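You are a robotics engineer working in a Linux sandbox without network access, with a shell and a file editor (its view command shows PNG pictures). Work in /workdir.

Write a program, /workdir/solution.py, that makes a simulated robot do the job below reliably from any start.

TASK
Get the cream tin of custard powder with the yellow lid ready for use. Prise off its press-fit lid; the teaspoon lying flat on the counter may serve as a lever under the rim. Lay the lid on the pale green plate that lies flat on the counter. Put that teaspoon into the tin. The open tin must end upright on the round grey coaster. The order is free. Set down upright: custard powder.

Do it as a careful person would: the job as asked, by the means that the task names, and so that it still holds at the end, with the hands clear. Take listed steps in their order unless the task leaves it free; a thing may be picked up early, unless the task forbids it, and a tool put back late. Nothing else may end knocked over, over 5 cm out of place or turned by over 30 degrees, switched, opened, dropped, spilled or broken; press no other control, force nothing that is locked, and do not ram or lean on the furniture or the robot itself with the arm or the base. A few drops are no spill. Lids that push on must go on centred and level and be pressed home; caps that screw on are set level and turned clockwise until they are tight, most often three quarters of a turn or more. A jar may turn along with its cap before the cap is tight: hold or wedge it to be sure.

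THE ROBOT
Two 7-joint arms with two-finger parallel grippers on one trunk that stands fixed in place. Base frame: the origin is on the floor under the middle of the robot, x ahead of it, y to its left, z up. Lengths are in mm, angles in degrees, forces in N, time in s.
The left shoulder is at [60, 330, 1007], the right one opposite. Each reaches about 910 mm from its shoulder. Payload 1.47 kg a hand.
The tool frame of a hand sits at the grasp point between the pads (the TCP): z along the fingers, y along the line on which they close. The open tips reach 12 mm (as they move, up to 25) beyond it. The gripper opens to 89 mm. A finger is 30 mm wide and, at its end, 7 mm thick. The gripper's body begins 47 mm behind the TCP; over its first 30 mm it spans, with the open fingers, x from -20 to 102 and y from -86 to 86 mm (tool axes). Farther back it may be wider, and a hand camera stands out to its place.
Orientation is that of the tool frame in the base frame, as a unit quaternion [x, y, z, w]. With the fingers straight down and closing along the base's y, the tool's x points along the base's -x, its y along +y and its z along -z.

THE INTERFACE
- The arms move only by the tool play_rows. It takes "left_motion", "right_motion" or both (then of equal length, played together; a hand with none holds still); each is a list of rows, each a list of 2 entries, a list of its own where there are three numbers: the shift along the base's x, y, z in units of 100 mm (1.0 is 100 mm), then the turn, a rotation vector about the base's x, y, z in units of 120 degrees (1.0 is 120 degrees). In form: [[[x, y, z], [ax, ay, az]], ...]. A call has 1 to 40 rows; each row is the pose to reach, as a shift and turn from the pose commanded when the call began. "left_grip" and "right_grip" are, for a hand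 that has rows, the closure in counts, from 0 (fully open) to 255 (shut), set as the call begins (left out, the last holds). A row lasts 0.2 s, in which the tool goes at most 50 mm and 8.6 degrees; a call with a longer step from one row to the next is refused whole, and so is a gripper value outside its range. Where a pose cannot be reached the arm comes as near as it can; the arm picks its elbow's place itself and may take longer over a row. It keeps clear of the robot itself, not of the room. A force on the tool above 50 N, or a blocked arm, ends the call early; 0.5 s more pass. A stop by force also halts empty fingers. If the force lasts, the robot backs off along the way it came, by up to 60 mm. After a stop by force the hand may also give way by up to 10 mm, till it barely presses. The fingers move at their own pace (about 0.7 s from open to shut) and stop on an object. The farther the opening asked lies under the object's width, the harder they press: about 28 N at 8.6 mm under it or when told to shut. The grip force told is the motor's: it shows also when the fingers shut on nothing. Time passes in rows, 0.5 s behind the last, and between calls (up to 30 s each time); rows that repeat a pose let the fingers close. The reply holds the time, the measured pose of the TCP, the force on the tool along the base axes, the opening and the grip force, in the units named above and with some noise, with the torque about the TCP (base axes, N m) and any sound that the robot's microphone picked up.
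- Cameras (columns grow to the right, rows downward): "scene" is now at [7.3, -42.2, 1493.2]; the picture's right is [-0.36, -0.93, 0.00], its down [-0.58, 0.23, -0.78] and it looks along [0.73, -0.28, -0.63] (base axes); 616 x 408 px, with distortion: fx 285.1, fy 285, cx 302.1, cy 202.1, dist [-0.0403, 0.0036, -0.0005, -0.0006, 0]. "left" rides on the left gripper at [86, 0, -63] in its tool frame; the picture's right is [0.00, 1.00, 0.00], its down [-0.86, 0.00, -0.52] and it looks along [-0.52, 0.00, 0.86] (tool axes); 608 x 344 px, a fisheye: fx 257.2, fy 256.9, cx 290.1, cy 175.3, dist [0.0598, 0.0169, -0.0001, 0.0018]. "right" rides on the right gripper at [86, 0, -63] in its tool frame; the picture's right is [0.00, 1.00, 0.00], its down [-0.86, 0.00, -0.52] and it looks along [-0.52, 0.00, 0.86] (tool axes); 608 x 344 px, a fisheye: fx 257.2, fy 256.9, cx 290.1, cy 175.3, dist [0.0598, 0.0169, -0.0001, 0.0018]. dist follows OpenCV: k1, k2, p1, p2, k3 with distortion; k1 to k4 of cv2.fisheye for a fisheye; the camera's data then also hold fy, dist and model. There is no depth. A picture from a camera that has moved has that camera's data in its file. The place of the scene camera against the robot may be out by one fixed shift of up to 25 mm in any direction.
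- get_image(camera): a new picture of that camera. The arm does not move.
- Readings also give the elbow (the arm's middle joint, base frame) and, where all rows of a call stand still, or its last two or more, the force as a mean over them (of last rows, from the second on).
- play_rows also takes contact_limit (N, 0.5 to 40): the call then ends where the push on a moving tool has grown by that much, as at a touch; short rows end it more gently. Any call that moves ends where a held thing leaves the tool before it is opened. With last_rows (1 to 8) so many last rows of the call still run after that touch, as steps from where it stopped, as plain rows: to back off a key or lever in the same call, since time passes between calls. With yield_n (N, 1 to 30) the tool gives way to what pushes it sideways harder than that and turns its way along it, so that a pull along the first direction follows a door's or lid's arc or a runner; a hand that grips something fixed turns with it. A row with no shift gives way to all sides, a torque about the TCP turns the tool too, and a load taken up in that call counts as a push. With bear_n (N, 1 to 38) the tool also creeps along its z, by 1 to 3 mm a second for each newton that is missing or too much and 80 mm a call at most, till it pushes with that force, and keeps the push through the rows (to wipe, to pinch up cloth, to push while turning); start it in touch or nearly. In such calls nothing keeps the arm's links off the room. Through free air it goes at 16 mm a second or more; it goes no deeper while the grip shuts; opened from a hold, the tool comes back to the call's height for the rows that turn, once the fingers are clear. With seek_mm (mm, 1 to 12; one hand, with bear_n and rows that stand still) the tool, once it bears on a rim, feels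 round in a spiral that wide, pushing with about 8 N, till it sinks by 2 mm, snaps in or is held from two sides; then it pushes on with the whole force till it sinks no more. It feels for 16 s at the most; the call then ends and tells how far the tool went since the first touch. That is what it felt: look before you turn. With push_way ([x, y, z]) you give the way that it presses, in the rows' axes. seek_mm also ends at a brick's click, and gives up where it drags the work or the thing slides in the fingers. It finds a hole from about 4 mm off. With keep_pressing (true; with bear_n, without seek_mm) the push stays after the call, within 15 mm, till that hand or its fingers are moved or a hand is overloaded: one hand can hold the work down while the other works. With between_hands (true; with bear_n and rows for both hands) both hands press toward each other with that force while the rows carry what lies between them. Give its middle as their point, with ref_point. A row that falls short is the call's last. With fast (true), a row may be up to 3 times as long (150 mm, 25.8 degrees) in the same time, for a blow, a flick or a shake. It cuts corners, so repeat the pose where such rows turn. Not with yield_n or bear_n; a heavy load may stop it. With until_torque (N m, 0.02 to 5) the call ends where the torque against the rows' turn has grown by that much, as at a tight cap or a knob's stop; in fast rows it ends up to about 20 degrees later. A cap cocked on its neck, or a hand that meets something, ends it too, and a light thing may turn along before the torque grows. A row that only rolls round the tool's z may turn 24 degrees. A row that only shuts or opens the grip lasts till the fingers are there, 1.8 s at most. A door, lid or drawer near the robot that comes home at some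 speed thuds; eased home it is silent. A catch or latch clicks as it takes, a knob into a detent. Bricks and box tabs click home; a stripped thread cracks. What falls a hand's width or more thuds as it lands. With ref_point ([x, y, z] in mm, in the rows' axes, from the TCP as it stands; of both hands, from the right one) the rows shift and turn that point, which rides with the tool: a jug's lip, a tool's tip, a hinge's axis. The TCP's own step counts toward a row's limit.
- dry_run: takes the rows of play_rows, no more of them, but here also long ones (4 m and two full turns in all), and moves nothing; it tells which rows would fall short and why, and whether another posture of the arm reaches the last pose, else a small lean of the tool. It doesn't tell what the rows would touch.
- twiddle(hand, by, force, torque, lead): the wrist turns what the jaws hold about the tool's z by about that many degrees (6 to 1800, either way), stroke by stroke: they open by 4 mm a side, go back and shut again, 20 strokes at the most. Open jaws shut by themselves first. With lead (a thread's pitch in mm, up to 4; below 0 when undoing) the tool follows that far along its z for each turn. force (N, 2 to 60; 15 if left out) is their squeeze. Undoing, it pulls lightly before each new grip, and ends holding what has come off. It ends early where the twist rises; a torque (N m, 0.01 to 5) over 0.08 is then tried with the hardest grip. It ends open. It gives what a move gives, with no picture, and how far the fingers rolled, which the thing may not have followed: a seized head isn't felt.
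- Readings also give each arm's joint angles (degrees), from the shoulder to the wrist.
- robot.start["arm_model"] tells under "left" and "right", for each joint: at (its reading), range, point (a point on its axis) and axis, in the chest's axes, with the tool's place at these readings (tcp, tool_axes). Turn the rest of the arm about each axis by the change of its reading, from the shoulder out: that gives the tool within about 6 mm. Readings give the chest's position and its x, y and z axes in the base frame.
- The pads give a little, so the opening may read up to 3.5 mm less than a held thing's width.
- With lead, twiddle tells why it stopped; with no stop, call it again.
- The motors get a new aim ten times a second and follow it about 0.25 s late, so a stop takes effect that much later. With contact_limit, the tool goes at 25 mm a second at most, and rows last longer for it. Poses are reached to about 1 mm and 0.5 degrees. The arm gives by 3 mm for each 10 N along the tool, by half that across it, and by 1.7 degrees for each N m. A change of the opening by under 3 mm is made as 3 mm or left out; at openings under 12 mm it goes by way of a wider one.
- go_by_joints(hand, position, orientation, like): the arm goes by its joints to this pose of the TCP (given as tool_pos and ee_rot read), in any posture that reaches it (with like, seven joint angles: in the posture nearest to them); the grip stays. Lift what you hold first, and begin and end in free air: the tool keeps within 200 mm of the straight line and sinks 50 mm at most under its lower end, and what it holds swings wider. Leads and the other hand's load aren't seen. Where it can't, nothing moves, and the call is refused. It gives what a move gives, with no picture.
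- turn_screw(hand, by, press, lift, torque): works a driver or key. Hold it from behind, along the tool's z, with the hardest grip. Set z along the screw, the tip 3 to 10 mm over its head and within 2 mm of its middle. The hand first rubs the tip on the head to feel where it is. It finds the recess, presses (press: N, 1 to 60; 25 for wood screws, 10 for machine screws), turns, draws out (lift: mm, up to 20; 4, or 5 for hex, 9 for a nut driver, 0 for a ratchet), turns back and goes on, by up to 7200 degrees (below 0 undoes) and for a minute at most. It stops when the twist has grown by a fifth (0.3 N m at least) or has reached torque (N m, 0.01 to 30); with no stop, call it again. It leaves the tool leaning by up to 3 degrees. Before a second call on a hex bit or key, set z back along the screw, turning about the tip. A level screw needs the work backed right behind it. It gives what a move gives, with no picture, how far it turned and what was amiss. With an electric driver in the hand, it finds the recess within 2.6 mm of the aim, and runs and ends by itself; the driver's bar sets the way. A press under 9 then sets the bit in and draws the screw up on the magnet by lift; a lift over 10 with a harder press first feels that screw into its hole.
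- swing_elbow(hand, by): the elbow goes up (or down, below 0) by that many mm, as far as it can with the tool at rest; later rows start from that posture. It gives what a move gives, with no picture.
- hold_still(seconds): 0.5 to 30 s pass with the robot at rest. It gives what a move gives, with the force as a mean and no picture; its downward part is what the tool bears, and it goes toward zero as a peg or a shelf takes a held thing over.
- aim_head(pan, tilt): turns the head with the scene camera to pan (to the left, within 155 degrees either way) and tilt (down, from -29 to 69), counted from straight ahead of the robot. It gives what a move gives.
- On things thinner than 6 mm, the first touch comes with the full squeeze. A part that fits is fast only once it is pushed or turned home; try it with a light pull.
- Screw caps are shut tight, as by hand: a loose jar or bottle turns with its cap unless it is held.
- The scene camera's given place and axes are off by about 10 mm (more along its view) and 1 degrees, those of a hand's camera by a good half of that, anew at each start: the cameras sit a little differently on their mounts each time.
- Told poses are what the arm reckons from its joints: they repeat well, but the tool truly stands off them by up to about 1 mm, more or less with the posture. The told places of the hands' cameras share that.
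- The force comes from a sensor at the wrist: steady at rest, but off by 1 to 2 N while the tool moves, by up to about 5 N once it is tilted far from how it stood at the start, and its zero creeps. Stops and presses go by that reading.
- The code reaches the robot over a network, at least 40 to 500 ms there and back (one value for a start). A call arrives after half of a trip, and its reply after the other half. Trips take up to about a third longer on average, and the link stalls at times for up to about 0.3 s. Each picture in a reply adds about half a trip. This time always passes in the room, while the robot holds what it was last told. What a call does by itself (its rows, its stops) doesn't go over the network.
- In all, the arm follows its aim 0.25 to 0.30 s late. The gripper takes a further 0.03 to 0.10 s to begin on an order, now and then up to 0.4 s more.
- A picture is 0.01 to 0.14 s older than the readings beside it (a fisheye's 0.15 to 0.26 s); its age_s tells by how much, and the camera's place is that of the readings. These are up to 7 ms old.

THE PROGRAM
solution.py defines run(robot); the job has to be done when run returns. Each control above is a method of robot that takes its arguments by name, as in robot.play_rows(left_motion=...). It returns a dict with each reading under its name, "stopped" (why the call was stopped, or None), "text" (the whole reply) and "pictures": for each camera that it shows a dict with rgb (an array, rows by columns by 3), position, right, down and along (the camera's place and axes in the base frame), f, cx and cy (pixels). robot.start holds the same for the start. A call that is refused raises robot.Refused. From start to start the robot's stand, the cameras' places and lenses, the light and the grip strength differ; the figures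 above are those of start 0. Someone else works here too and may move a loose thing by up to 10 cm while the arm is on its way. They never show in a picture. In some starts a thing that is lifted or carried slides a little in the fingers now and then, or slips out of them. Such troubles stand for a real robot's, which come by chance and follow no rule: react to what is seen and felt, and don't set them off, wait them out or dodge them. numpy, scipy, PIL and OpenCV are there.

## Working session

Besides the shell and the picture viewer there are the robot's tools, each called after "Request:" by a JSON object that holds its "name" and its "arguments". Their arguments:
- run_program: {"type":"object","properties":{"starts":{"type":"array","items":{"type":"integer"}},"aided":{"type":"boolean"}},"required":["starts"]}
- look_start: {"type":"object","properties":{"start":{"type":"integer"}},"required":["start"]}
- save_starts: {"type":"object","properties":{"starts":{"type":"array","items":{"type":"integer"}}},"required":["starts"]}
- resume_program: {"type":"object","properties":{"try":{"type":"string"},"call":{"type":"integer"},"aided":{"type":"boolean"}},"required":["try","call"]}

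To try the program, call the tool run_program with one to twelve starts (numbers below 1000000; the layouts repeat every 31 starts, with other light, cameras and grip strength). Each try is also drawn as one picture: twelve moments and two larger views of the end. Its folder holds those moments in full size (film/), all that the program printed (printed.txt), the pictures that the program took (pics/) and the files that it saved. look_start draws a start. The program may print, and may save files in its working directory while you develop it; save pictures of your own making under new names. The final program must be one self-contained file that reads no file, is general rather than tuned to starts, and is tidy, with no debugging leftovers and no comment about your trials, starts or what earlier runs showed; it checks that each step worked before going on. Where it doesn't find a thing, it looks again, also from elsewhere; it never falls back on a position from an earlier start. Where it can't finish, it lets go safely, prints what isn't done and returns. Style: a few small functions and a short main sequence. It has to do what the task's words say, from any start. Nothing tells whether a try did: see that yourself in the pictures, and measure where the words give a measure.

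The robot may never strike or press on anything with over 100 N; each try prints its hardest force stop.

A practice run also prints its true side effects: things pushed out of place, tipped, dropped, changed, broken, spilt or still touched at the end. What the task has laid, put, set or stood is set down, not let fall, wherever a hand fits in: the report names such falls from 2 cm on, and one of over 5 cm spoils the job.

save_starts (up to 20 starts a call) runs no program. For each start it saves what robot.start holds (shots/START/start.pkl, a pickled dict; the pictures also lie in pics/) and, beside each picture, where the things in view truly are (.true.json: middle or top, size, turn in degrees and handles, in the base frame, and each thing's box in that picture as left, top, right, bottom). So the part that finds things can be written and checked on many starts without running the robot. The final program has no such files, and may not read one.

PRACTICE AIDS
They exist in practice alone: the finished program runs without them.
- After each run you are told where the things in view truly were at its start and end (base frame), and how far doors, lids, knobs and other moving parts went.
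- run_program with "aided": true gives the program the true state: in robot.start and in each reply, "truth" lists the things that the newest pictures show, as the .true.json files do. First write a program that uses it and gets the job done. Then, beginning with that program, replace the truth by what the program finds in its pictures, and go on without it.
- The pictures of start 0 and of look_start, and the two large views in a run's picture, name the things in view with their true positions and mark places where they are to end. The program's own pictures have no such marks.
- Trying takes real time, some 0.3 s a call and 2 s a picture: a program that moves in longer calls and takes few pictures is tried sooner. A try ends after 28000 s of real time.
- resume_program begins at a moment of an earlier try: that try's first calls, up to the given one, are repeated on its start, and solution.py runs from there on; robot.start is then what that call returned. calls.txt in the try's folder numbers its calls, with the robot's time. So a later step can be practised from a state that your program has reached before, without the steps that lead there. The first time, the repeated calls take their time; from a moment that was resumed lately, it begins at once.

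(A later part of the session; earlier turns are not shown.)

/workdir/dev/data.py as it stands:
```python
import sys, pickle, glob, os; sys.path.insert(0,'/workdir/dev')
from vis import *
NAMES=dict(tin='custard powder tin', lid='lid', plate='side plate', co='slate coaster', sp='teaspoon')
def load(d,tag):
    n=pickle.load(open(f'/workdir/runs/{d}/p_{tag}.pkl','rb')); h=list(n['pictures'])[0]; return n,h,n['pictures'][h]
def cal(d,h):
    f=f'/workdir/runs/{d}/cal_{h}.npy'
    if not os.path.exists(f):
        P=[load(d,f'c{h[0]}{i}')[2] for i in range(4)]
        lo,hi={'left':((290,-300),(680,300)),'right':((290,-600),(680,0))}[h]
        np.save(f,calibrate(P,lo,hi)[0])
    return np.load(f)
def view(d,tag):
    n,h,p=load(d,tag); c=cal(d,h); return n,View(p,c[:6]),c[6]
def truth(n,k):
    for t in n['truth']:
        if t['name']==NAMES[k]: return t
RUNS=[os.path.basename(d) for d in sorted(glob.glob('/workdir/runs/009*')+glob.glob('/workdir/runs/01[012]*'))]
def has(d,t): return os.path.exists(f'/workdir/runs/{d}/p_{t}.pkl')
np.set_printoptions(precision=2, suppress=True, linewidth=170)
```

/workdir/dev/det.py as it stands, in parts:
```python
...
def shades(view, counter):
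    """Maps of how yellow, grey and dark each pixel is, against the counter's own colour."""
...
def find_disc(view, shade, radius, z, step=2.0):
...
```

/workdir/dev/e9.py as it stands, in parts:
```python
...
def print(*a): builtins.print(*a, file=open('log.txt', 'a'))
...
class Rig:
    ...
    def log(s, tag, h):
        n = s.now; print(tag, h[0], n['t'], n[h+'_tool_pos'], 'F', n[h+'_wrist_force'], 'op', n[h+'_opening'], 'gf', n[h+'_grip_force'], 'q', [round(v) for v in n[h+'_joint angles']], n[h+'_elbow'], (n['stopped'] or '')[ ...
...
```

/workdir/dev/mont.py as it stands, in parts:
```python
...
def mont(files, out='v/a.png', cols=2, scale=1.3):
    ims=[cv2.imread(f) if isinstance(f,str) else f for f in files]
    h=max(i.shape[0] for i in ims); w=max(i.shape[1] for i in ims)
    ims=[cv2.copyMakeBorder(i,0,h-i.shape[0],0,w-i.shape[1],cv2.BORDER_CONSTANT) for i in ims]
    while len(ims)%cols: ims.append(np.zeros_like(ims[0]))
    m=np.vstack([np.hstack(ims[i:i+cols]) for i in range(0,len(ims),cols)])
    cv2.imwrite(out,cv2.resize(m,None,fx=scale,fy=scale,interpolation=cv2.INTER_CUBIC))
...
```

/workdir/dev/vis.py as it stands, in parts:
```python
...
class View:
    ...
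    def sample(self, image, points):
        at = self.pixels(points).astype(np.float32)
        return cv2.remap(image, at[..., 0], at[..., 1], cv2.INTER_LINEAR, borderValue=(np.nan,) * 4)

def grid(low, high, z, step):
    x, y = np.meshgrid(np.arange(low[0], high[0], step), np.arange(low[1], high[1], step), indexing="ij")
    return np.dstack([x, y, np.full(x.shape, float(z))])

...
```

```bash
cd /workdir/dev; cat > t4.py <<'E'
from data import *; from det import *
import collections
K=dict(plate=('grey',90,16),co=('grey',45,5),lid=('yellow',39,128),tin=('dark',38.5,126))
def test(k,tags,dz=None,runs=RUNS):
    sh,r,h=K[k]; h=h if dz is None else dz
    for tag in tags:
        rows=[]
        for d in runs:
            if not has(d,tag): continue
            n,v,z=view(d,tag); t=truth(n,k)
            c,vo,inl,rr,m=find_disc(v,shades(v,z)[sh],r,z+h)
            rows.append((np.linalg.norm(c-t['centre'][:2]) if t else 999,vo,inl,rr))
        R=np.array(rows); ok=R[:,0]<15
        f=lambda A:'%d: err %.1f vote %.2f-%.2f inl %.2f-%.2f r %.1f-%.1f'%(len(A),A[:,0].max(),A[:,1].min(),A[:,1].max(),A[:,2].min(),A[:,2].max(),A[:,3].min(),A[:,3].max()) if len(A) else '-'
        print(k,tag,'| hit',f(R[ok]),'| miss',f(R[~ok]))
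good=[r for r in RUNS if not r.startswith('011')]; new=RUNS[-2:]
if __name__=='__main__':
    test('plate',['cl0','cl3','l5','l6','l9'],runs=good); test('plate',['oplate','l6a','oco','omouth','cr2'],runs=new)
    test('co',['cr0','cr3','r8','r9','l9','cl0'],runs=good); test('co',['oco','wc0','wc1','wc2','wc3','wc4','omouth','omouth2','send2'],runs=new)
    test('lid',['cl0','cl3','cr0','t0'],runs=good);test('lid',['otin','stand0','oco','l5','omouth'],runs=new); test('lid',['l9'],23,runs=good)
    test('tin',['r9','h'],132,runs=good); test('tin',['wc4','omouth','omouth2','send','send2'],132,runs=new); test('tin',['wc0','l5','oco','cr2','oplate'],runs=new)
E
time python3 t4.py
```

```text
plate cl0 | hit 12: err 4.1 vote 0.70-0.91 inl 0.75-0.95 r 87.8-89.3 | miss -
plate cl3 | hit 12: err 3.3 vote 0.47-0.92 inl 0.43-0.95 r 88.3-90.6 | miss -
plate l5 | hit 10: err 2.0 vote 0.50-0.59 inl 0.50-0.58 r 89.3-91.4 | miss 2: err 248.9 vote 0.24-0.25 inl 0.13-0.13 r 88.8-90.9
plate l6 | hit 12: err 1.5 vote 0.51-0.64 inl 0.55-0.62 r 86.3-90.9 | miss -
plate l9 | hit 12: err 1.6 vote 0.79-0.94 inl 0.82-0.97 r 87.3-90.5 | miss -
plate oplate | hit 2: err 1.1 vote 0.75-0.88 inl 0.97-0.97 r 87.2-88.1 | miss -
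plate l6a | hit 2: err 1.3 vote 0.57-0.58 inl 0.52-0.55 r 87.7-88.5 | miss -
plate oco | hit - | miss 2: err 190.7 vote 0.17-0.25 inl 0.00-0.12 r 0.0-90.6
plate omouth | hit - | miss 2: err 487.2 vote 0.17-0.20 inl 0.08-0.13 r 89.4-92.1
plate cr2 | hit - | miss 2: err 140.5 vote 0.18-0.25 inl 0.08-0.10 r 89.4-89.5
co cr0 | hit 12: err 7.3 vote 0.80-0.96 inl 0.78-0.97 r 43.7-47.1 | miss -
co cr3 | hit 12: err 8.2 vote 0.87-0.95 inl 0.85-0.98 r 44.1-47.0 | miss -
co r8 | hit 12: err 11.0 vote 0.47-0.56 inl 0.35-0.53 r 42.4-49.5 | miss -
co r9 | hit 8: err 4.3 vote 0.35-0.48 inl 0.20-0.35 r 42.6-45.0 | miss 4: err 206.6 vote 0.32-0.39 inl 0.22-0.30 r 40.4-47.1
co l9 | hit - | miss 12: err 623.7 vote 0.26-0.49 inl 0.15-0.43 r 41.5-45.7
co cl0 | hit 12: err 10.7 vote 0.38-0.85 inl 0.47-0.70 r 40.2-43.3 | miss -
co oco | hit 2: err 3.2 vote 0.85-0.91 inl 0.82-0.90 r 44.9-45.1 | miss -
co wc0 | hit 2: err 2.2 vote 0.84-0.87 inl 0.77-0.78 r 43.1-43.8 | miss -
co wc1 | hit 2: err 3.0 vote 0.75-0.87 inl 0.80-0.82 r 42.6-43.7 | miss -
co wc2 | hit 2: err 6.0 vote 0.47-0.56 inl 0.32-0.48 r 42.8-45.2 | miss -
co wc3 | hit 2: err 3.1 vote 0.41-0.53 inl 0.32-0.40 r 43.3-44.4 | miss -
co wc4 | hit 2: err 3.0 vote 0.48-0.60 inl 0.32-0.57 r 43.1-44.5 | miss -
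co omouth | hit - | miss 2: err 23.1 vote 0.38-0.46 inl 0.17-0.23 r 44.1-44.2
co omouth2 | hit 2: err 2.1 vote 0.51-0.52 inl 0.35-0.40 r 43.9-45.1 | miss -
co send2 | hit 2: err 2.6 vote 0.54-0.57 inl 0.33-0.40 r 44.2-44.5 | miss -
lid cl0 | hit 7: err 14.0 vote 0.32-0.70 inl 0.00-0.53 r 0.0-40.2 | miss 5: err 27.4 vote 0.45-0.61 inl 0.40-0.53 r 35.2-37.7
lid cl3 | hit 12: err 11.4 vote 0.63-0.95 inl 0.52-0.83 r 38.5-41.2 | miss -
lid cr0 | hit 3: err 6.9 vote 0.37-0.46 inl 0.27-0.35 r 35.1-38.2 | miss 9: err 35.6 vote 0.45-0.55 inl 0.47-0.58 r 33.6-35.6
lid t0 | hit 1: err 6.0 vote 0.55-0.55 inl 0.48-0.48 r 39.0-39.0 | miss 9: err 26.0 vote 0.49-0.57 inl 0.47-0.55 r 34.3-36.5
lid otin | hit 2: err 1.4 vote 0.99-0.99 inl 0.87-0.92 r 38.8-39.4 | miss -
lid stand0 | hit 2: err 1.4 vote 0.99-0.99 inl 0.87-0.88 r 38.8-39.3 | miss -
lid oco | hit - | miss 2: err 32.1 vote 0.35-0.36 inl 0.37-0.40 r 34.6-35.1
lid l5 | hit 2: err 10.4 vote 0.43-0.46 inl 0.28-0.28 r 39.3-40.2 | miss -
lid omouth | hit - | miss 2: err 679.6 vote 0.02-0.04 inl 0.00-0.00 r 0.0-0.0
lid l9 | hit 12: err 3.0 vote 0.66-0.99 inl 0.45-0.73 r 38.4-39.3 | miss -
tin r9 | hit 12: err 12.2 vote 0.54-0.87 inl 0.52-0.90 r 35.4-40.2 | miss -
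tin h | hit 1: err 4.8 vote 0.48-0.48 inl 0.38-0.38 r 38.6-38.6 | miss 7: err 88.3 vote 0.47-0.60 inl 0.27-0.45 r 35.5-40.9
tin wc4 | hit 2: err 3.5 vote 0.66-0.79 inl 0.77-0.83 r 36.3-36.9 | miss -
tin omouth | hit 2: err 2.3 vote 0.94-0.99 inl 0.78-0.92 r 37.1-37.5 | miss -
tin omouth2 | hit 2: err 3.0 vote 0.72-0.85 inl 0.57-0.63 r 35.7-37.3 | miss -
tin send | hit 1: err 2.6 vote 0.60-0.60 inl 0.50-0.50 r 36.2-36.2 | miss 1: err 138.8 vote 0.47-0.47 inl 0.28-0.28 r 38.7-38.7
tin send2 | hit 2: err 3.8 vote 0.55-0.60 inl 0.43-0.50 r 34.6-35.6 | miss -
tin wc0 | hit - | miss 2: err 349.4 vote 0.43-0.43 inl 0.25-0.38 r 37.8-39.9
tin l5 | hit 2: err 10.6 vote 0.48-0.51 inl 0.30-0.47 r 36.3-37.6 | miss -
tin oco | hit - | miss 2: err 409.2 vote 0.32-0.34 inl 0.22-0.25 r 39.1-39.1
tin cr2 | hit - | miss 2: err 312.5 vote 0.35-0.42 inl 0.23-0.28 r 39.4-40.2
tin oplate | hit - | miss 2: err 297.6 vote 0.40-0.41 inl 0.00-0.30 r 0.0-35.5
real	0m18.807s
user	0m18.044s
sys	0m0.731s
```

```bash
cd /workdir/dev; cat > t5.py <<'E'
from data import *; from det import *; from mont import mont
out=[]
for d in RUNS[-2:]:
    for tag in ('omouth','send','send2','wc4'):
        n,v,z=view(d,tag); c=np.array(truth(n,'tin')['centre'])
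        G=grid(c[:2]-70,c[:2]+70,1047,0.5)
        out.append(np.nan_to_num(v.sample(v.picture['rgb'].astype(np.float32),G))[::-1,::-1,::-1].astype(np.uint8))
for d,tag in [(RUNS[-2],t) for t in ('s0_0','cr0','cr1','cr2')]+[(RUNS[-1],t) for t in ('s0_0','cr0','oco','omouth2')]+[('010_start%d'%i,'cr3') for i in (3,4,5,6)]+[('009_start1',t) for t in ('s0_0','s1_0','cr2','h')]:
        n,v,z=view(d,tag); c=np.array(truth(n,'sp')['centre'])
        G=grid(c[:2]-84,c[:2]+84,z+4,0.6)
        out.append(np.nan_to_num(v.sample(v.picture['rgb'].astype(np.float32),G))[::-1,::-1,::-1].astype(np.uint8))
mont(out,'/workdir/v/a.png',6,0.95)
E
python3 t5.py
```

```text
Traceback (most recent call last):
  File "/workdir/dev/t5.py", line 9, in <module>
    n,v,z=view(d,tag); c=np.array(truth(n,'sp')['centre'])
          ~~~~^^^^^^^
  File "/workdir/dev/data.py", line 14, in view
    n,h,p=load(d,tag); c=cal(d,h); return n,View(p,c[:6]),c[6]
          ~~~~^^^^^^^
  File "/workdir/dev/data.py", line 5, in load
    n=pickle.load(open(f'/workdir/runs/{d}/p_{tag}.pkl','rb')); h=list(n['pictures'])[0]; return n,h,n['pictures'][h]
                  ~~~~^^^^^^^^^^^^^^^^^^^^^^^^^^^^^^^^^^^^^^^
FileNotFoundError: [Errno 2] No such file or directory: '/workdir/runs/009_start1/p_h.pkl'
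```

View /workdir/v/a.png

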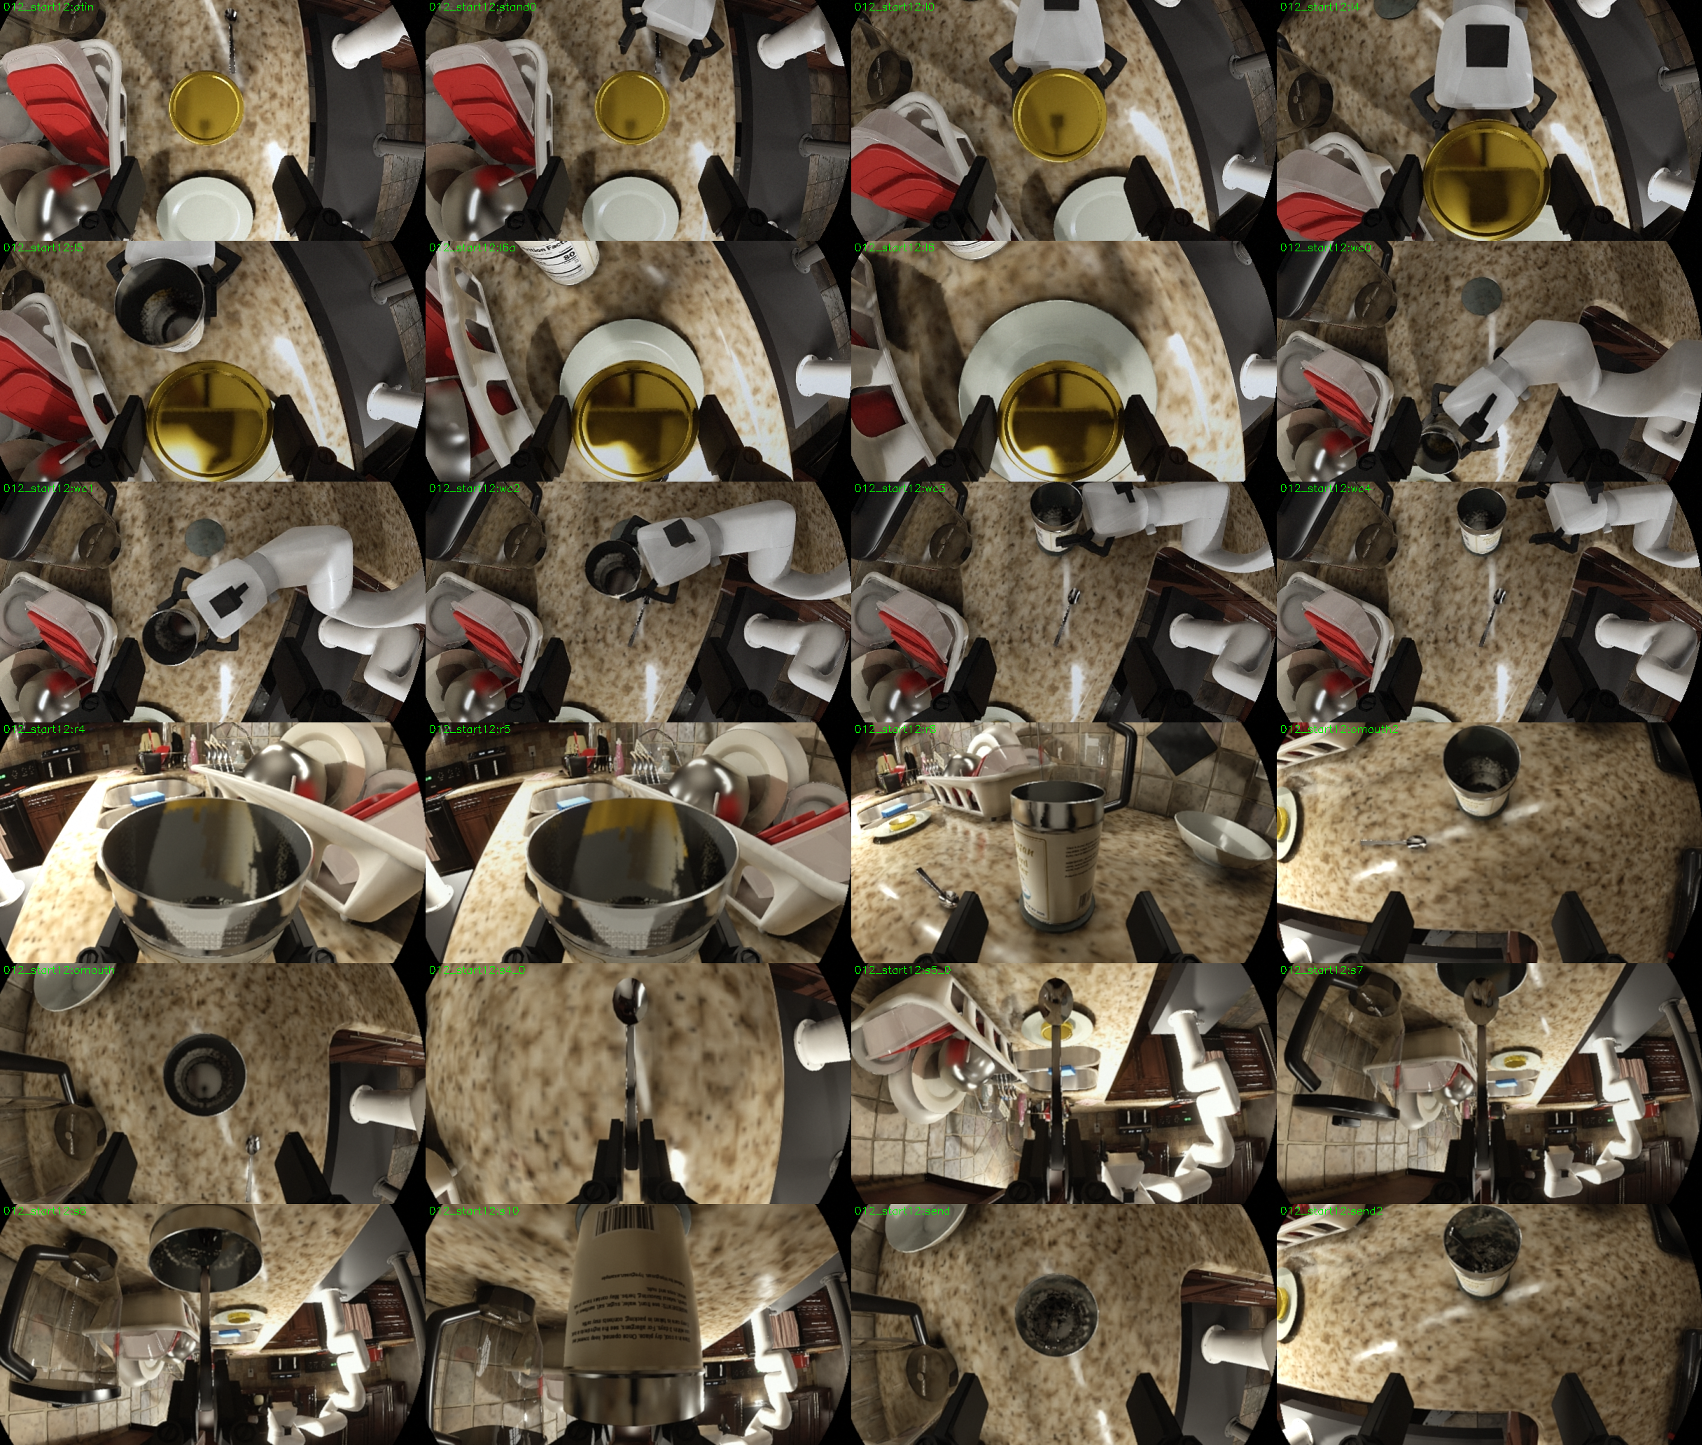

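```bash
cd /workdir/dev; sed -i "s/'cr2','h')/'cr2','cr3')/" t5.py; python3 t5.py && echo ok
```

```text
ok
```

View /workdir/v/a.png

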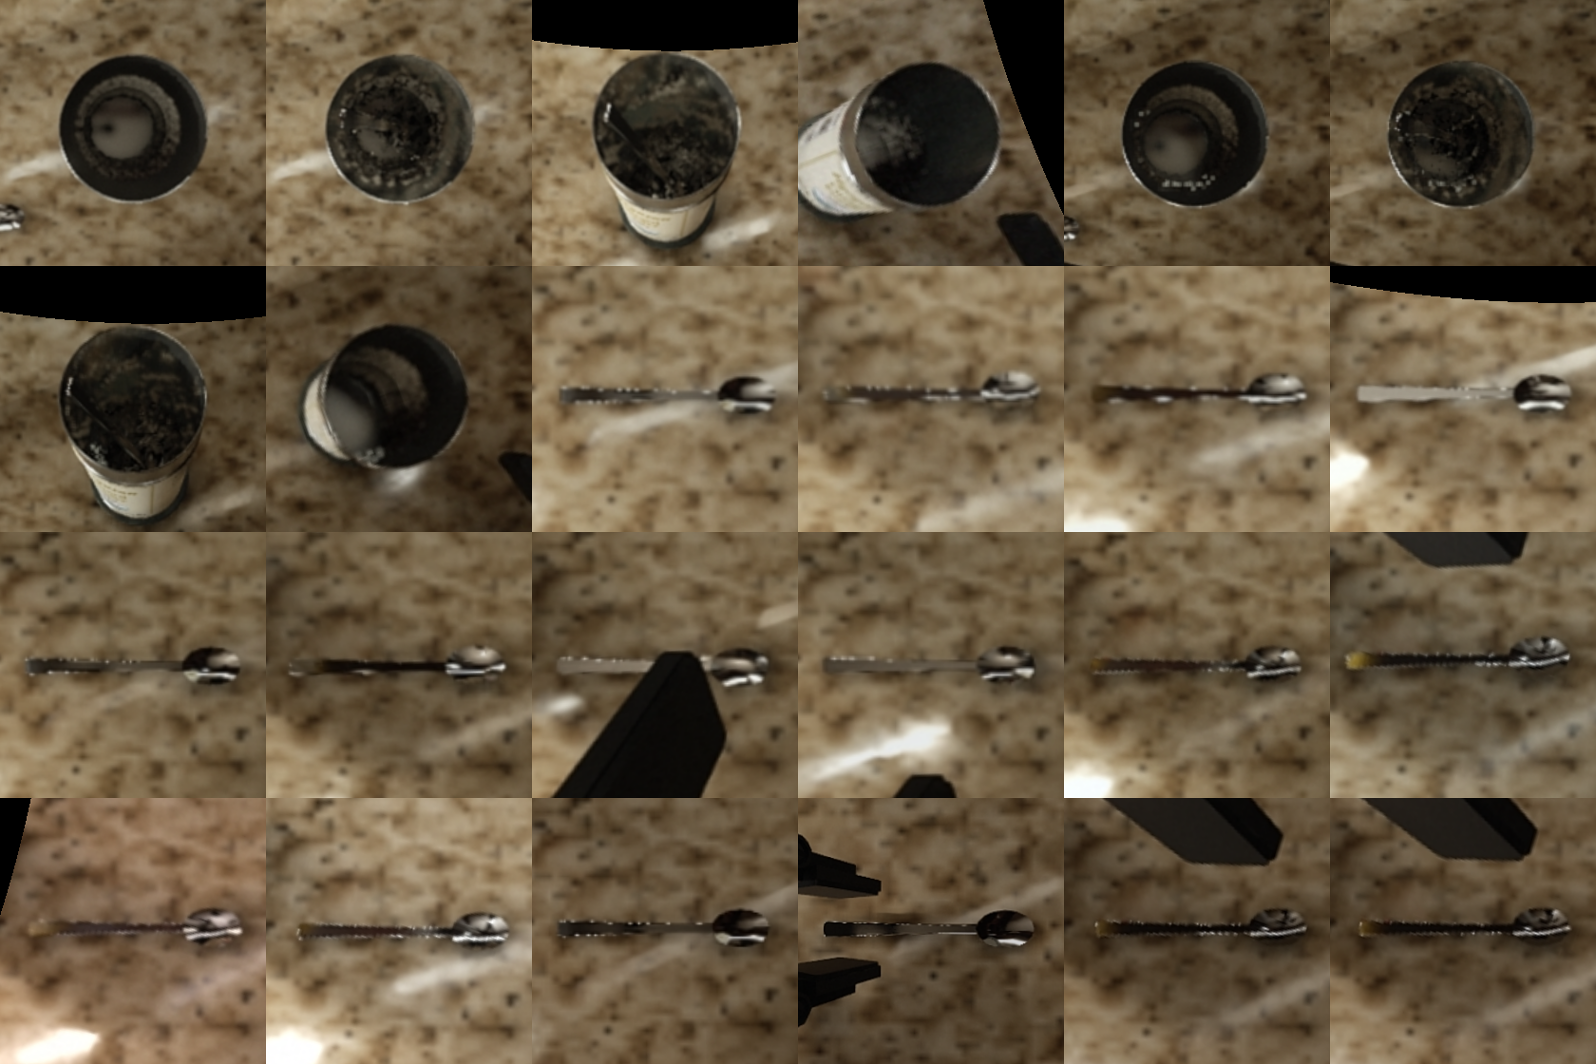

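```bash
cd /workdir/dev; cat > det.py <<'E'
import cv2, numpy as np
from collections import namedtuple
from scipy.optimize import minimize
from vis import View, grid, calibrate

LOW, HIGH = (300, -620), (700, 320)
Thing = namedtuple("Thing", "name shade height outline turns margin")

def ramp(x, zero, one):
    return np.clip((x - zero) / (one - zero), 0, 1)

def circle(radius, count=48, start=0, stop=2 * np.pi):
    return radius * np.exp(1j * np.linspace(start, stop, count, endpoint=False))

def spoon_outline():
    along = np.linspace(-64, 26, 13)
    side = along - 1j * np.interp(along, [-55, 20], [5, 3.2])
    bowl = circle(1, 19, -2.6, 2.9)
    return np.r_[side, 49.5 + 18 * bowl.real + 12j * bowl.imag, side[::-1].conj(), -67.5]

LID = Thing("lid", "yellow", 128, circle(39), 1, 4)
PLATE = Thing("plate", "grey", 16, circle(89), 1, 4)
COASTER = Thing("coaster", "grey", 5, circle(45), 1, 4)
MOUTH = Thing("open tin", "metal", 126, circle(38), 1, 4)
SPOON = Thing("spoon", "metal", 4, spoon_outline(), 72, 3)

def shades(view, counter):
    logs = np.log(cv2.GaussianBlur(view.picture["rgb"].astype(np.float32), (0, 0), 0.7) + 12)
    tones = np.dstack([logs[..., 0] - logs[..., 1], logs[..., 1] - logs[..., 2], logs.mean(2)])
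    near = view.sample(tones, grid(view.place[:2] - 160, view.place[:2] + 160, counter, 5)).reshape(-1, 3)
    near = near[(near[:, 0] > 0.04) & (near[:, 0] < 0.3)]
    red, yellow, light = np.moveaxis(tones - np.median(near, axis=0), 2, 0)
    return {"yellow": ramp(yellow, 0.12, 0.4) * ramp(red, 0.3, 0.2), "grey": ramp(red, -0.03, -0.11),
            "metal": np.maximum(ramp(red + yellow, -0.06, -0.22), ramp(light, -0.6, -1.1))}

def match(view, thing, counter, step=2.0):
    z = counter + thing.height
    shade = shades(view, counter)[thing.shade]
    outward = -1j * (np.roll(thing.outline, -1) - np.roll(thing.outline, 1))
    outward *= thing.margin / np.abs(outward)
    plane = grid(LOW, HIGH, z, step)
    flat = np.pad(view.sample(shade, plane), 60, constant_values=np.nan)
    inside, outside = np.nan_to_num(flat), np.nan_to_num(1 - flat)
    def shifted(image, by):
        i, j = 60 + round(by.real / step), 60 + round(by.imag / step)
        return image[i:i + plane.shape[0], j:j + plane.shape[1]]
    def misfit(v):
        outline = v[0] + 1j * v[1] + np.exp(1j * np.radians(v[2])) * (thing.outline + outward * (v[3] / thing.margin + np.array([[-1, -.6, -.25, .25, .6, 1]]).T))
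        seen = view.sample(shade, np.dstack([outline.real, outline.imag, np.full(outline.shape, z)]))
        return 0.01 * v[3] ** 2 - np.nan_to_num(seen[:3] * (1 - seen[:2:-1])).mean()
    guesses = []
    for yaw in np.arange(thing.turns) * 360 / thing.turns:
        turn = np.exp(1j * np.radians(yaw))
        votes = sum(shifted(inside, turn * (p - n)) * shifted(outside, turn * (p + n)) for p, n in zip(thing.outline, outward))
        guesses.append((votes.max() / len(outward), *plane.reshape(-1, 3)[votes.argmax(), :2], yaw, 0))
    fits = [minimize(misfit, g[1:], method="Nelder-Mead", options={"initial_simplex": g[1:] + 1.5 * np.eye(5, 4), "xatol": 0.05})
            for g in sorted(guesses)[-4:]]
    best = min(fits, key=lambda fit: fit.fun)
    return best.x, -best.fun, max(guesses)[0]
E
cat > t4.py <<'E'
from data import *; from det import *
import time
K=dict(plate=PLATE,co=COASTER,lid=LID,tin=MOUTH,sp=SPOON)
def test(k,tags,dz=None,runs=RUNS):
    T=K[k] if dz is None else K[k]._replace(height=dz)
    for tag in tags:
        rows=[]
        for d in runs:
            if not has(d,tag): continue
            n,v,z=view(d,tag); t=truth(n,k); t0=time.time()
            x,s,vo=match(v,T,z); dt=time.time()-t0
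            rows.append((np.linalg.norm(x[:2]-t['centre'][:2]) if t else 999,s,vo,abs((x[2]-t['yaw']+180)%360-180) if t and k=='sp' else x[3]))
        R=np.array(rows).reshape(-1,4); ok=R[:,0]<15
        f=lambda A:'%d: err %.1f sc %.2f-%.2f vote %.2f-%.2f x %.1f..%.1f'%(len(A),A[:,0].max(),A[:,1].min(),A[:,1].max(),A[:,2].min(),A[:,2].max(),A[:,3].min(),A[:,3].max()) if len(A) else '-'
        print(k,tag,'| hit',f(R[ok]),'| miss',f(R[~ok]))
    print('time %.2f'%dt)
good=[r for r in RUNS if not r.startswith('011')]; new=RUNS[-2:]
if __name__=='__main__':
    test('sp',['cr0','cr1','cr2','cr3','oco','omouth','omouth2','wc3','s0_0','s1_0','s2_0','send','send2','l9','oplate'],runs=RUNS[:6]+RUNS[-4:])
    test('lid',['l0','l1','otin'])
    test('tin',['omouth','omouth2','send','send2','wc4'],132,runs=new); test('tin',['oco','cr2','oplate','s0_0'],runs=new)
E
time python3 t4.py
```

```text
sp cr0 | hit 9: err 2.8 sc 0.41-0.64 vote 0.51-0.80 x 0.4..4.9 | miss 1: err 207.2 sc 0.50-0.50 vote 0.61-0.61 x 3.2..3.2
sp cr1 | hit 8: err 5.3 sc 0.39-0.60 vote 0.50-0.75 x 0.2..4.3 | miss 2: err 192.0 sc 0.48-0.52 vote 0.61-0.66 x 0.2..1.2
sp cr2 | hit 9: err 4.6 sc 0.40-0.78 vote 0.47-0.92 x 0.4..2.3 | miss 1: err 89.5 sc 0.40-0.40 vote 0.51-0.51 x 21.6..21.6
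sp cr3 | hit 10: err 4.4 sc 0.38-0.63 vote 0.45-0.73 x 0.0..2.5 | miss -
sp oco | hit 4: err 2.8 sc 0.54-0.65 vote 0.63-0.77 x 0.9..1.4 | miss -
sp omouth | hit 2: err 1.6 sc 0.40-0.41 vote 0.50-0.50 x 1.5..1.6 | miss 2: err 421.5 sc 0.38-0.39 vote 0.46-0.51 x 154.4..176.8
sp omouth2 | hit 4: err 1.8 sc 0.55-0.69 vote 0.69-0.83 x 0.2..1.3 | miss -
sp wc3 | hit 1: err 2.0 sc 0.44-0.44 vote 0.53-0.53 x 1.6..1.6 | miss 1: err 18.9 sc 0.39-0.39 vote 0.48-0.48 x 161.9..161.9
sp s0_0 | hit 10: err 3.4 sc 0.48-0.65 vote 0.56-0.83 x 0.1..1.5 | miss -
sp s1_0 | hit 10: err 8.5 sc 0.46-0.65 vote 0.51-0.80 x 0.1..1.8 | miss -
sp s2_0 | hit 4: err 2.8 sc 0.52-0.64 vote 0.65-0.76 x 0.1..0.4 | miss -
sp send | hit - | miss 4: err 299.8 sc 0.28-0.48 vote 0.38-0.61 x 5.0..171.1
sp send2 | hit 1: err 2.9 sc 0.37-0.37 vote 0.45-0.45 x 2.0..2.0 | miss 3: err 413.9 sc 0.35-0.38 vote 0.43-0.46 x 6.2..174.3
sp l9 | hit - | miss 10: err 515.6 sc 0.33-0.41 vote 0.40-0.49 x 0.9..179.7
sp oplate | hit 1: err 8.4 sc 0.38-0.38 vote 0.50-0.50 x 0.7..0.7 | miss 3: err 513.5 sc 0.32-0.40 vote 0.42-0.48 x 4.9..179.4
time 0.21
lid l0 | hit 2: err 1.1 sc 0.94-0.94 vote 1.00-1.00 x -0.4..-0.0 | miss -
lid l1 | hit 14: err 2.0 sc 0.77-0.86 vote 0.85-0.99 x -0.5..1.8 | miss -
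lid otin | hit 2: err 1.2 sc 0.93-0.94 vote 0.98-1.00 x -0.1..0.5 | miss -
time 0.03
tin omouth | hit 2: err 1.8 sc 0.82-0.84 vote 0.90-0.94 x 0.8..1.0 | miss -
tin omouth2 | hit 2: err 3.9 sc 0.65-0.68 vote 0.76-0.81 x 0.7..0.9 | miss -
tin send | hit 2: err 2.0 sc 0.60-0.68 vote 0.56-0.63 x 1.1..1.3 | miss -
tin send2 | hit 2: err 3.9 sc 0.55-0.57 vote 0.56-0.63 x 0.4..0.5 | miss -
tin wc4 | hit 2: err 2.9 sc 0.57-0.78 vote 0.66-0.90 x -0.4..-0.3 | miss -
time 0.03
tin oco | hit - | miss 2: err 206.0 sc 0.29-0.37 vote 0.42-0.45 x -1.7..-0.6
tin cr2 | hit - | miss 2: err 338.8 sc 0.26-0.36 vote 0.30-0.45 x -0.4..-0.1
tin oplate | hit - | miss 2: err 300.9 sc 0.25-0.29 vote 0.34-0.38 x -0.2..0.2
tin s0_0 | hit - | miss 2: err 165.2 sc 0.48-0.60 vote 0.41-0.57 x 0.4..1.5
time 0.03
real	0m23.745s
user	0m23.359s
sys	0m0.449s
```

```bash
cd /workdir/dev; python3 - <<'E'
s=open('det.py').read()
s=s.replace('''"metal": np.maximum(ramp(red + yellow, -0.06, -0.22), ramp(light, -0.6, -1.1))}''','''"metal": np.max([ramp(red + yellow, -0.05, -0.19), ramp(light, -0.5, -1.0), ramp(red, 0.15, 0.3), ramp(yellow, 0.25, 0.4)], axis=0)}''')
s=s.replace('''        return 0.01 * v[3] ** 2 - np.nan_to_num(seen[:3] * (1 - seen[:2:-1])).mean()''','''        clear = 1 - seen[:2:-1]
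        if thing.turns > 1: clear = clear * clear[:, ::-1]
        return 0.01 * v[3] ** 2 - np.nan_to_num(seen[:3] * clear).mean()''')
s=s.replace('''        votes = sum(shifted(inside, turn * (p - n)) * shifted(outside, turn * (p + n)) for p, n in zip(thing.outline, outward))''','''        votes = sum(shifted(inside, turn * (p - n)) * shifted(outside, turn * (p + n)) * (shifted(outside, turn * (p + n).conj()) if thing.turns > 1 else 1) for p, n in zip(thing.outline, outward))''')
s=s.replace('''    bowl = circle(1, 19, -2.6, 2.9)
    return np.r_[side, 49.5 + 18 * bowl.real + 12j * bowl.imag, side[::-1].conj(), -67.5]''','''    bowl = np.exp(1j * np.linspace(-2.4, -0.15, 9))
    half = np.r_[-67.5 - 2j, side, 49.5 + 18 * bowl.real + 12j * bowl.imag]
    return np.r_[half, half[::-1].conj()]''')
open('det.py','w').write(s)
E
python3 t4.py
```

```text
sp cr0 | hit 10: err 3.1 sc 0.41-0.58 vote 0.53-0.73 x 0.7..2.1 | miss -
sp cr1 | hit 10: err 5.5 sc 0.36-0.56 vote 0.42-0.69 x 0.1..3.5 | miss -
sp cr2 | hit 10: err 3.5 sc 0.38-0.71 vote 0.45-0.83 x 0.2..1.7 | miss -
sp cr3 | hit 10: err 4.7 sc 0.38-0.63 vote 0.46-0.71 x 0.1..1.8 | miss -
sp oco | hit 4: err 3.4 sc 0.44-0.53 vote 0.53-0.62 x 1.0..1.6 | miss -
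sp omouth | hit 2: err 4.1 sc 0.27-0.29 vote 0.33-0.36 x 4.1..5.3 | miss 2: err 389.6 sc 0.28-0.30 vote 0.34-0.41 x 67.2..155.3
sp omouth2 | hit 4: err 4.2 sc 0.33-0.51 vote 0.41-0.68 x 0.2..0.8 | miss -
sp wc3 | hit 1: err 2.6 sc 0.41-0.41 vote 0.53-0.53 x 1.1..1.1 | miss 1: err 82.4 sc 0.20-0.20 vote 0.27-0.27 x 5.0..5.0
sp s0_0 | hit 10: err 3.3 sc 0.36-0.62 vote 0.48-0.78 x 0.1..1.8 | miss -
sp s1_0 | hit 10: err 8.8 sc 0.39-0.62 vote 0.48-0.78 x 0.1..1.9 | miss -
sp s2_0 | hit 4: err 2.7 sc 0.35-0.55 vote 0.47-0.66 x 0.2..1.8 | miss -
sp send | hit - | miss 4: err 299.4 sc 0.19-0.38 vote 0.25-0.46 x 4.9..149.5
sp send2 | hit - | miss 4: err 323.0 sc 0.21-0.32 vote 0.29-0.48 x 5.2..86.5
sp l9 | hit - | miss 10: err 399.5 sc 0.19-0.30 vote 0.24-0.41 x 1.9..167.4
sp oplate | hit - | miss 4: err 214.2 sc 0.21-0.24 vote 0.28-0.29 x 93.5..166.9
time 0.29
lid l0 | hit 2: err 1.1 sc 0.94-0.94 vote 1.00-1.00 x -0.4..-0.0 | miss -
lid l1 | hit 14: err 2.0 sc 0.77-0.86 vote 0.85-0.99 x -0.5..1.8 | miss -
lid otin | hit 2: err 1.2 sc 0.93-0.94 vote 0.98-1.00 x -0.1..0.5 | miss -
time 0.03
tin omouth | hit 2: err 1.7 sc 0.82-0.83 vote 0.90-0.92 x 1.0..1.2 | miss -
tin omouth2 | hit 2: err 3.8 sc 0.64-0.68 vote 0.73-0.80 x 0.9..1.3 | miss -
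tin send | hit 2: err 1.9 sc 0.70-0.73 vote 0.69-0.70 x 1.1..1.4 | miss -
tin send2 | hit 2: err 3.6 sc 0.56-0.57 vote 0.60-0.63 x 0.6..1.1 | miss -
tin wc4 | hit 2: err 2.8 sc 0.56-0.78 vote 0.64-0.90 x -0.2..-0.1 | miss -
time 0.03
tin oco | hit - | miss 2: err 206.5 sc 0.29-0.38 vote 0.42-0.45 x -1.8..-0.2
tin cr2 | hit - | miss 2: err 313.5 sc 0.33-0.37 vote 0.42-0.43 x -0.6..0.0
tin oplate | hit - | miss 2: err 300.7 sc 0.25-0.27 vote 0.33-0.36 x -0.1..-0.1
tin s0_0 | hit - | miss 2: err 164.9 sc 0.40-0.58 vote 0.40-0.48 x 0.8..1.9
time 0.03
```

```bash
cd /workdir/dev; cat > t6.py <<'E'
from data import *; from det import *; from mont import mont
res=[]
for d in RUNS:
    for tag in ('s0_0','s1_0','s2_0','send','send2'):
        if not has(d,tag): continue
        n,v,z=view(d,tag); x,s,vo=match(v,SPOON,z); t=truth(n,'sp')
        res.append((np.linalg.norm(x[:2]-t['centre'][:2])<15 if t else False,s,d,tag,x,v,z))
hits=sorted([r for r in res if r[0]],key=lambda r:r[1])[:4]; miss=sorted([r for r in res if not r[0]],key=lambda r:-r[1])[:2]
a=[];b=[]
for ok,s,d,tag,x,v,z in hits+miss:
    G=grid(x[:2]-84,x[:2]+84,z+4,0.6)
    im=np.nan_to_num(v.sample(v.picture['rgb'].astype(np.float32),G))[...,::-1].astype(np.uint8).copy()
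    m=cv2.cvtColor((np.nan_to_num(v.sample(shades(v,z)['metal'].astype(np.float32),G))*255).astype(np.uint8),cv2.COLOR_GRAY2BGR)
    for p in SPOON.outline*np.exp(1j*np.radians(x[2])): cv2.circle(m,(int((p.imag+84)/.6),int((p.real+84)/.6)),1,(0,0,255),-1)
    cv2.putText(im,f'{d} {tag} {s:.2f} {x[3]:.1f}',(2,12),0,.45,(0,255,0)); a.append(im); b.append(m)
mont(a+b,'/workdir/v/a.png',6,0.95)
E
python3 t6.py && echo ok
```

```text
ok
```

View /workdir/v/a.png

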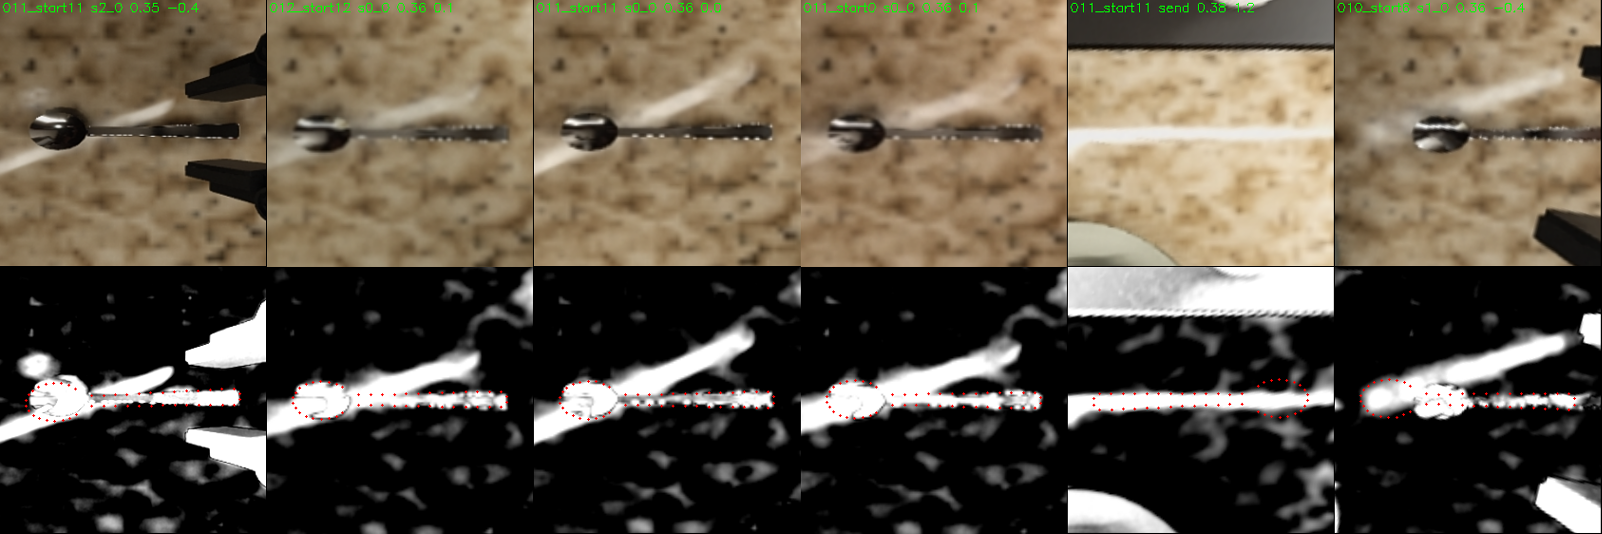

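```bash
cd /workdir/dev; cat > t7.py <<'E'
from data import *; import det; from det import *
def make(d0,d1,b0,b1,s0,s1,blur=0.7,op=0):
    def shades(view,counter):
        rgb=view.picture['rgb']
        if op: rgb=cv2.morphologyEx(rgb,cv2.MORPH_OPEN,np.ones((3,3)))
        logs=np.log(cv2.GaussianBlur(rgb.astype(np.float32),(0,0),blur)+12)-np.log(cv2.medianBlur(rgb,91).astype(np.float32)+12)
        light=logs.mean(2); sat=logs[...,0]-logs[...,2]
        return {'metal':np.maximum(ramp(light,d0,d1),ramp(sat,s0,s1)*ramp(light,b0,b1))}
    return shades
S=[]
for d in RUNS:
    for tag in ('s0_0','s1_0','s2_0','s1_1','send','l9','oplate','oco','omouth2','cr0','cr1','cr2','cr3'):
        if has(d,tag) and not (d.startswith('010') and tag in('s1_1',)):
            n,v,z=view(d,tag); S.append((d,tag,v,z,truth(n,'sp')))
def ev(*a,**k):
    det.shades=make(*a,**k); o={}
    for d,tag,v,z,t in S:
        x,s,vo=match(v,SPOON,z); e=np.linalg.norm(x[:2]-t['centre'][:2]) if t else 999
        grp='over' if tag[:2] in('s0','s1','s2') else 'neg' if tag in('send','l9','oplate') else 'obl'
        o.setdefault(grp+('+' if e<12 else '-'),[]).append((s,e))
    print(a,k)
    for g,r in sorted(o.items()):
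        r=np.array(r); print('   ',g,len(r),np.percentile(r[:,0],[0,15,50,100]),'err',np.percentile(r[:,1],[50,100]))
if __name__=='__main__':
    ev(-0.3,-0.7,0.15,-0.1,-0.05,-0.17)
    ev(-0.3,-0.7,0.15,-0.1,-0.05,-0.17,op=1)
    ev(-0.2,-0.5,0.2,0.0,-0.03,-0.13,op=1)
E
time python3 t7.py
```

```text
(-0.3, -0.7, 0.15, -0.1, -0.05, -0.17) {}
    neg+ 1 [0.31 0.31 0.31 0.31] err [3.4 3.4]
    neg- 21 [0.23 0.28 0.31 0.38] err [258.59 527.71]
    obl+ 48 [0.23 0.32 0.4  0.57] err [2.88 6.84]
    obl- 16 [0.26 0.31 0.41 0.53] err [187.91 315.13]
    over+ 32 [0.45 0.49 0.53 0.64] err [1.96 5.27]
(-0.3, -0.7, 0.15, -0.1, -0.05, -0.17) {'op': 1}
    neg+ 1 [0.31 0.31 0.31 0.31] err [3.37 3.37]
    neg- 21 [0.23 0.26 0.31 0.35] err [258.22 544.11]
    obl+ 49 [0.25 0.32 0.42 0.61] err [2.76 5.1 ]
    obl- 15 [0.28 0.37 0.41 0.53] err [185.18 314.84]
    over+ 32 [0.46 0.49 0.53 0.65] err [2.  4.6]
(-0.2, -0.5, 0.2, 0.0, -0.03, -0.13) {'op': 1}
    neg+ 2 [0.31 0.32 0.32 0.33] err [7.59 9.13]
    neg- 20 [0.23 0.28 0.31 0.4 ] err [258.35 530.64]
    obl+ 35 [0.26 0.31 0.34 0.5 ] err [ 4.2  11.62]
    obl- 29 [0.25 0.29 0.39 0.53] err [171.09 343.04]
    over+ 30 [0.33 0.36 0.43 0.51] err [ 2.23 10.42]
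    over- 2 [0.35 0.36 0.39 0.43] err [127.61 242.28]
real	1m50.268s
user	1m49.960s
sys	0m0.174s
```

```bash
cd /workdir/dev; cat > t8.py <<'E'
from t7 import *
from multiprocessing import Pool
cv2.setNumThreads(1)
def make2(d0=-0.3,d1=-0.7,b0=0.2,b1=-0.05,s0=-0.05,s1=-0.17,op=1,g0=-0.6,g1=-1.0):
    def shades(view,counter):
        rgb=view.picture['rgb']
        if op: rgb=cv2.morphologyEx(rgb,cv2.MORPH_OPEN,np.ones((3,3)))
        logs=np.log(cv2.GaussianBlur(rgb.astype(np.float32),(0,0),0.7)+12)
        tones = np.dstack([logs[..., 0] - logs[..., 1], logs[..., 1] - logs[..., 2], logs.mean(2)])
        near = view.sample(tones, grid(view.place[:2] - 160, view.place[:2] + 160, counter, 5)).reshape(-1, 3)
        near = near[(near[:, 0] > 0.04) & (near[:, 0] < 0.3)]
        red, yellow, light = np.moveaxis(tones - np.median(near, axis=0), 2, 0)
        local=logs.mean(2)-np.log(cv2.medianBlur(rgb,91).astype(np.float32)+12).mean(2)
        return {'metal':np.max([ramp(local,d0,d1),ramp(light,g0,g1),ramp(red+yellow,s0,s1)*ramp(local,b0,b1),ramp(red,.15,.3)],axis=0)}
    return shades
def one(a):
    i,k=a; det.shades=make2(**k); d,tag,v,z,t=S[i]; x,s,vo=match(v,SPOON,z)
    return s,np.linalg.norm(x[:2]-t['centre'][:2]) if t else 999,x
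def ev(**k):
    with Pool(2) as p: R=p.map(one,[(i,k) for i in range(len(S))])
    o={}
    for (d,tag,v,z,t),(s,e,x) in zip(S,R):
        grp='over' if tag[:2] in('s0','s1','s2') else 'neg' if tag in('send','l9','oplate') else 'obl'
        o.setdefault(grp+('+' if e<12 else '-'),[]).append((s,e))
    print(k)
    for g,r in sorted(o.items()):
        r=np.array(r); print('   ',g,len(r),np.percentile(r[:,0],[0,15,50,100]),'err',np.percentile(r[:,1],[50,100]))
    print('   worst', [(S[i][0][4:],S[i][1],round(R[i][0],2),R[i][2][:3].round()) for i in sorted(range(len(S)),key=lambda i:-R[i][0]*(R[i][1]>12))[:4]])
if __name__=='__main__':
    ev(); ev(op=0); ev(b0=0.3,b1=0.05); ev(d0=-0.4,d1=-0.9,s0=-0.06,s1=-0.16)
E
time python3 t8.py
```

```text
{}
    neg+ 1 [0.3 0.3 0.3 0.3] err [3.9 3.9]
    neg- 21 [0.18 0.26 0.29 0.33] err [259.66 371.88]
    obl+ 56 [0.26 0.31 0.4  0.57] err [2.69 7.8 ]
    obl- 8 [0.25 0.31 0.41 0.49] err [201.48 333.7 ]
    over+ 32 [0.42 0.47 0.53 0.65] err [2.   4.44]
   worst [('start4', 'cr3', np.float64(0.49), array([ 337., -291.,  271.])), ('start4', 'cr2', np.float64(0.47), array([ 337., -291.,  271.])), ('start1', 'cr1', np.float64(0.45), array([ 338., -330.,  270.])), ('start7', 'cr3', np.float64(0.44), array([ 340., -210.,   89.]))]
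{'op': 0}
    neg+ 1 [0.31 0.31 0.31 0.31] err [3.29 3.29]
    neg- 21 [0.18 0.23 0.29 0.34] err [259.76 371.79]
    obl+ 55 [0.24 0.31 0.4  0.57] err [2.85 7.76]
    obl- 9 [0.27 0.28 0.38 0.48] err [184.97 344.76]
    over+ 32 [0.42 0.48 0.53 0.64] err [2.04 4.54]
   worst [('start4', 'cr3', np.float64(0.48), array([ 337., -288.,  271.])), ('start4', 'cr2', np.float64(0.45), array([ 337., -279.,  271.])), ('start7', 'cr3', np.float64(0.44), array([ 340., -210.,   89.])), ('start1', 'cr1', np.float64(0.44), array([ 338., -330.,  270.]))]
{'b0': 0.3, 'b1': 0.05}
    neg+ 1 [0.3 0.3 0.3 0.3] err [3.91 3.91]
    neg- 21 [0.17 0.23 0.28 0.32] err [259.45 415.44]
    obl+ 53 [0.29 0.33 0.4  0.57] err [2.67 9.23]
    obl- 11 [0.26 0.28 0.36 0.47] err [185.01 316.97]
    over+ 31 [0.4  0.45 0.5  0.64] err [ 1.98 10.09]
    over- 1 [0.45 0.45 0.45 0.45] err [12.6 12.6]
   worst [('start4', 'cr2', np.float64(0.47), array([ 337., -301.,  272.])), ('start4', 'cr3', np.float64(0.46), array([ 337., -291.,  272.])), ('start8', 's1_0', np.float64(0.45), array([ 450., -203.,  270.])), ('start7', 'cr3', np.float64(0.44), array([ 339., -209.,   89.]))]
{'d0': -0.4, 'd1': -0.9, 's0': -0.06, 's1': -0.16}
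    neg+ 1 [0.29 0.29 0.29 0.29] err [3.86 3.86]
    neg- 21 [0.17 0.25 0.29 0.33] err [321.84 370.9 ]
    obl+ 58 [0.25 0.32 0.42 0.62] err [2.31 5.05]
    obl- 6 [0.27 0.29 0.32 0.45] err [245.33 334.53]
    over+ 32 [0.44 0.49 0.55 0.68] err [2.   4.95]
   worst [('start1', 'cr1', np.float64(0.45), array([ 338., -330.,  270.])), ('start7', 'cr1', np.float64(0.38), array([ 335., -160.,  271.])), ('start13', 'oplate', np.float64(0.33), array([650., 122.,  93.])), ('start3', 'l9', np.float64(0.33), array([402.,  78., 120.]))]
real	1m18.770s
user	2m32.261s
sys	0m1.678s
```

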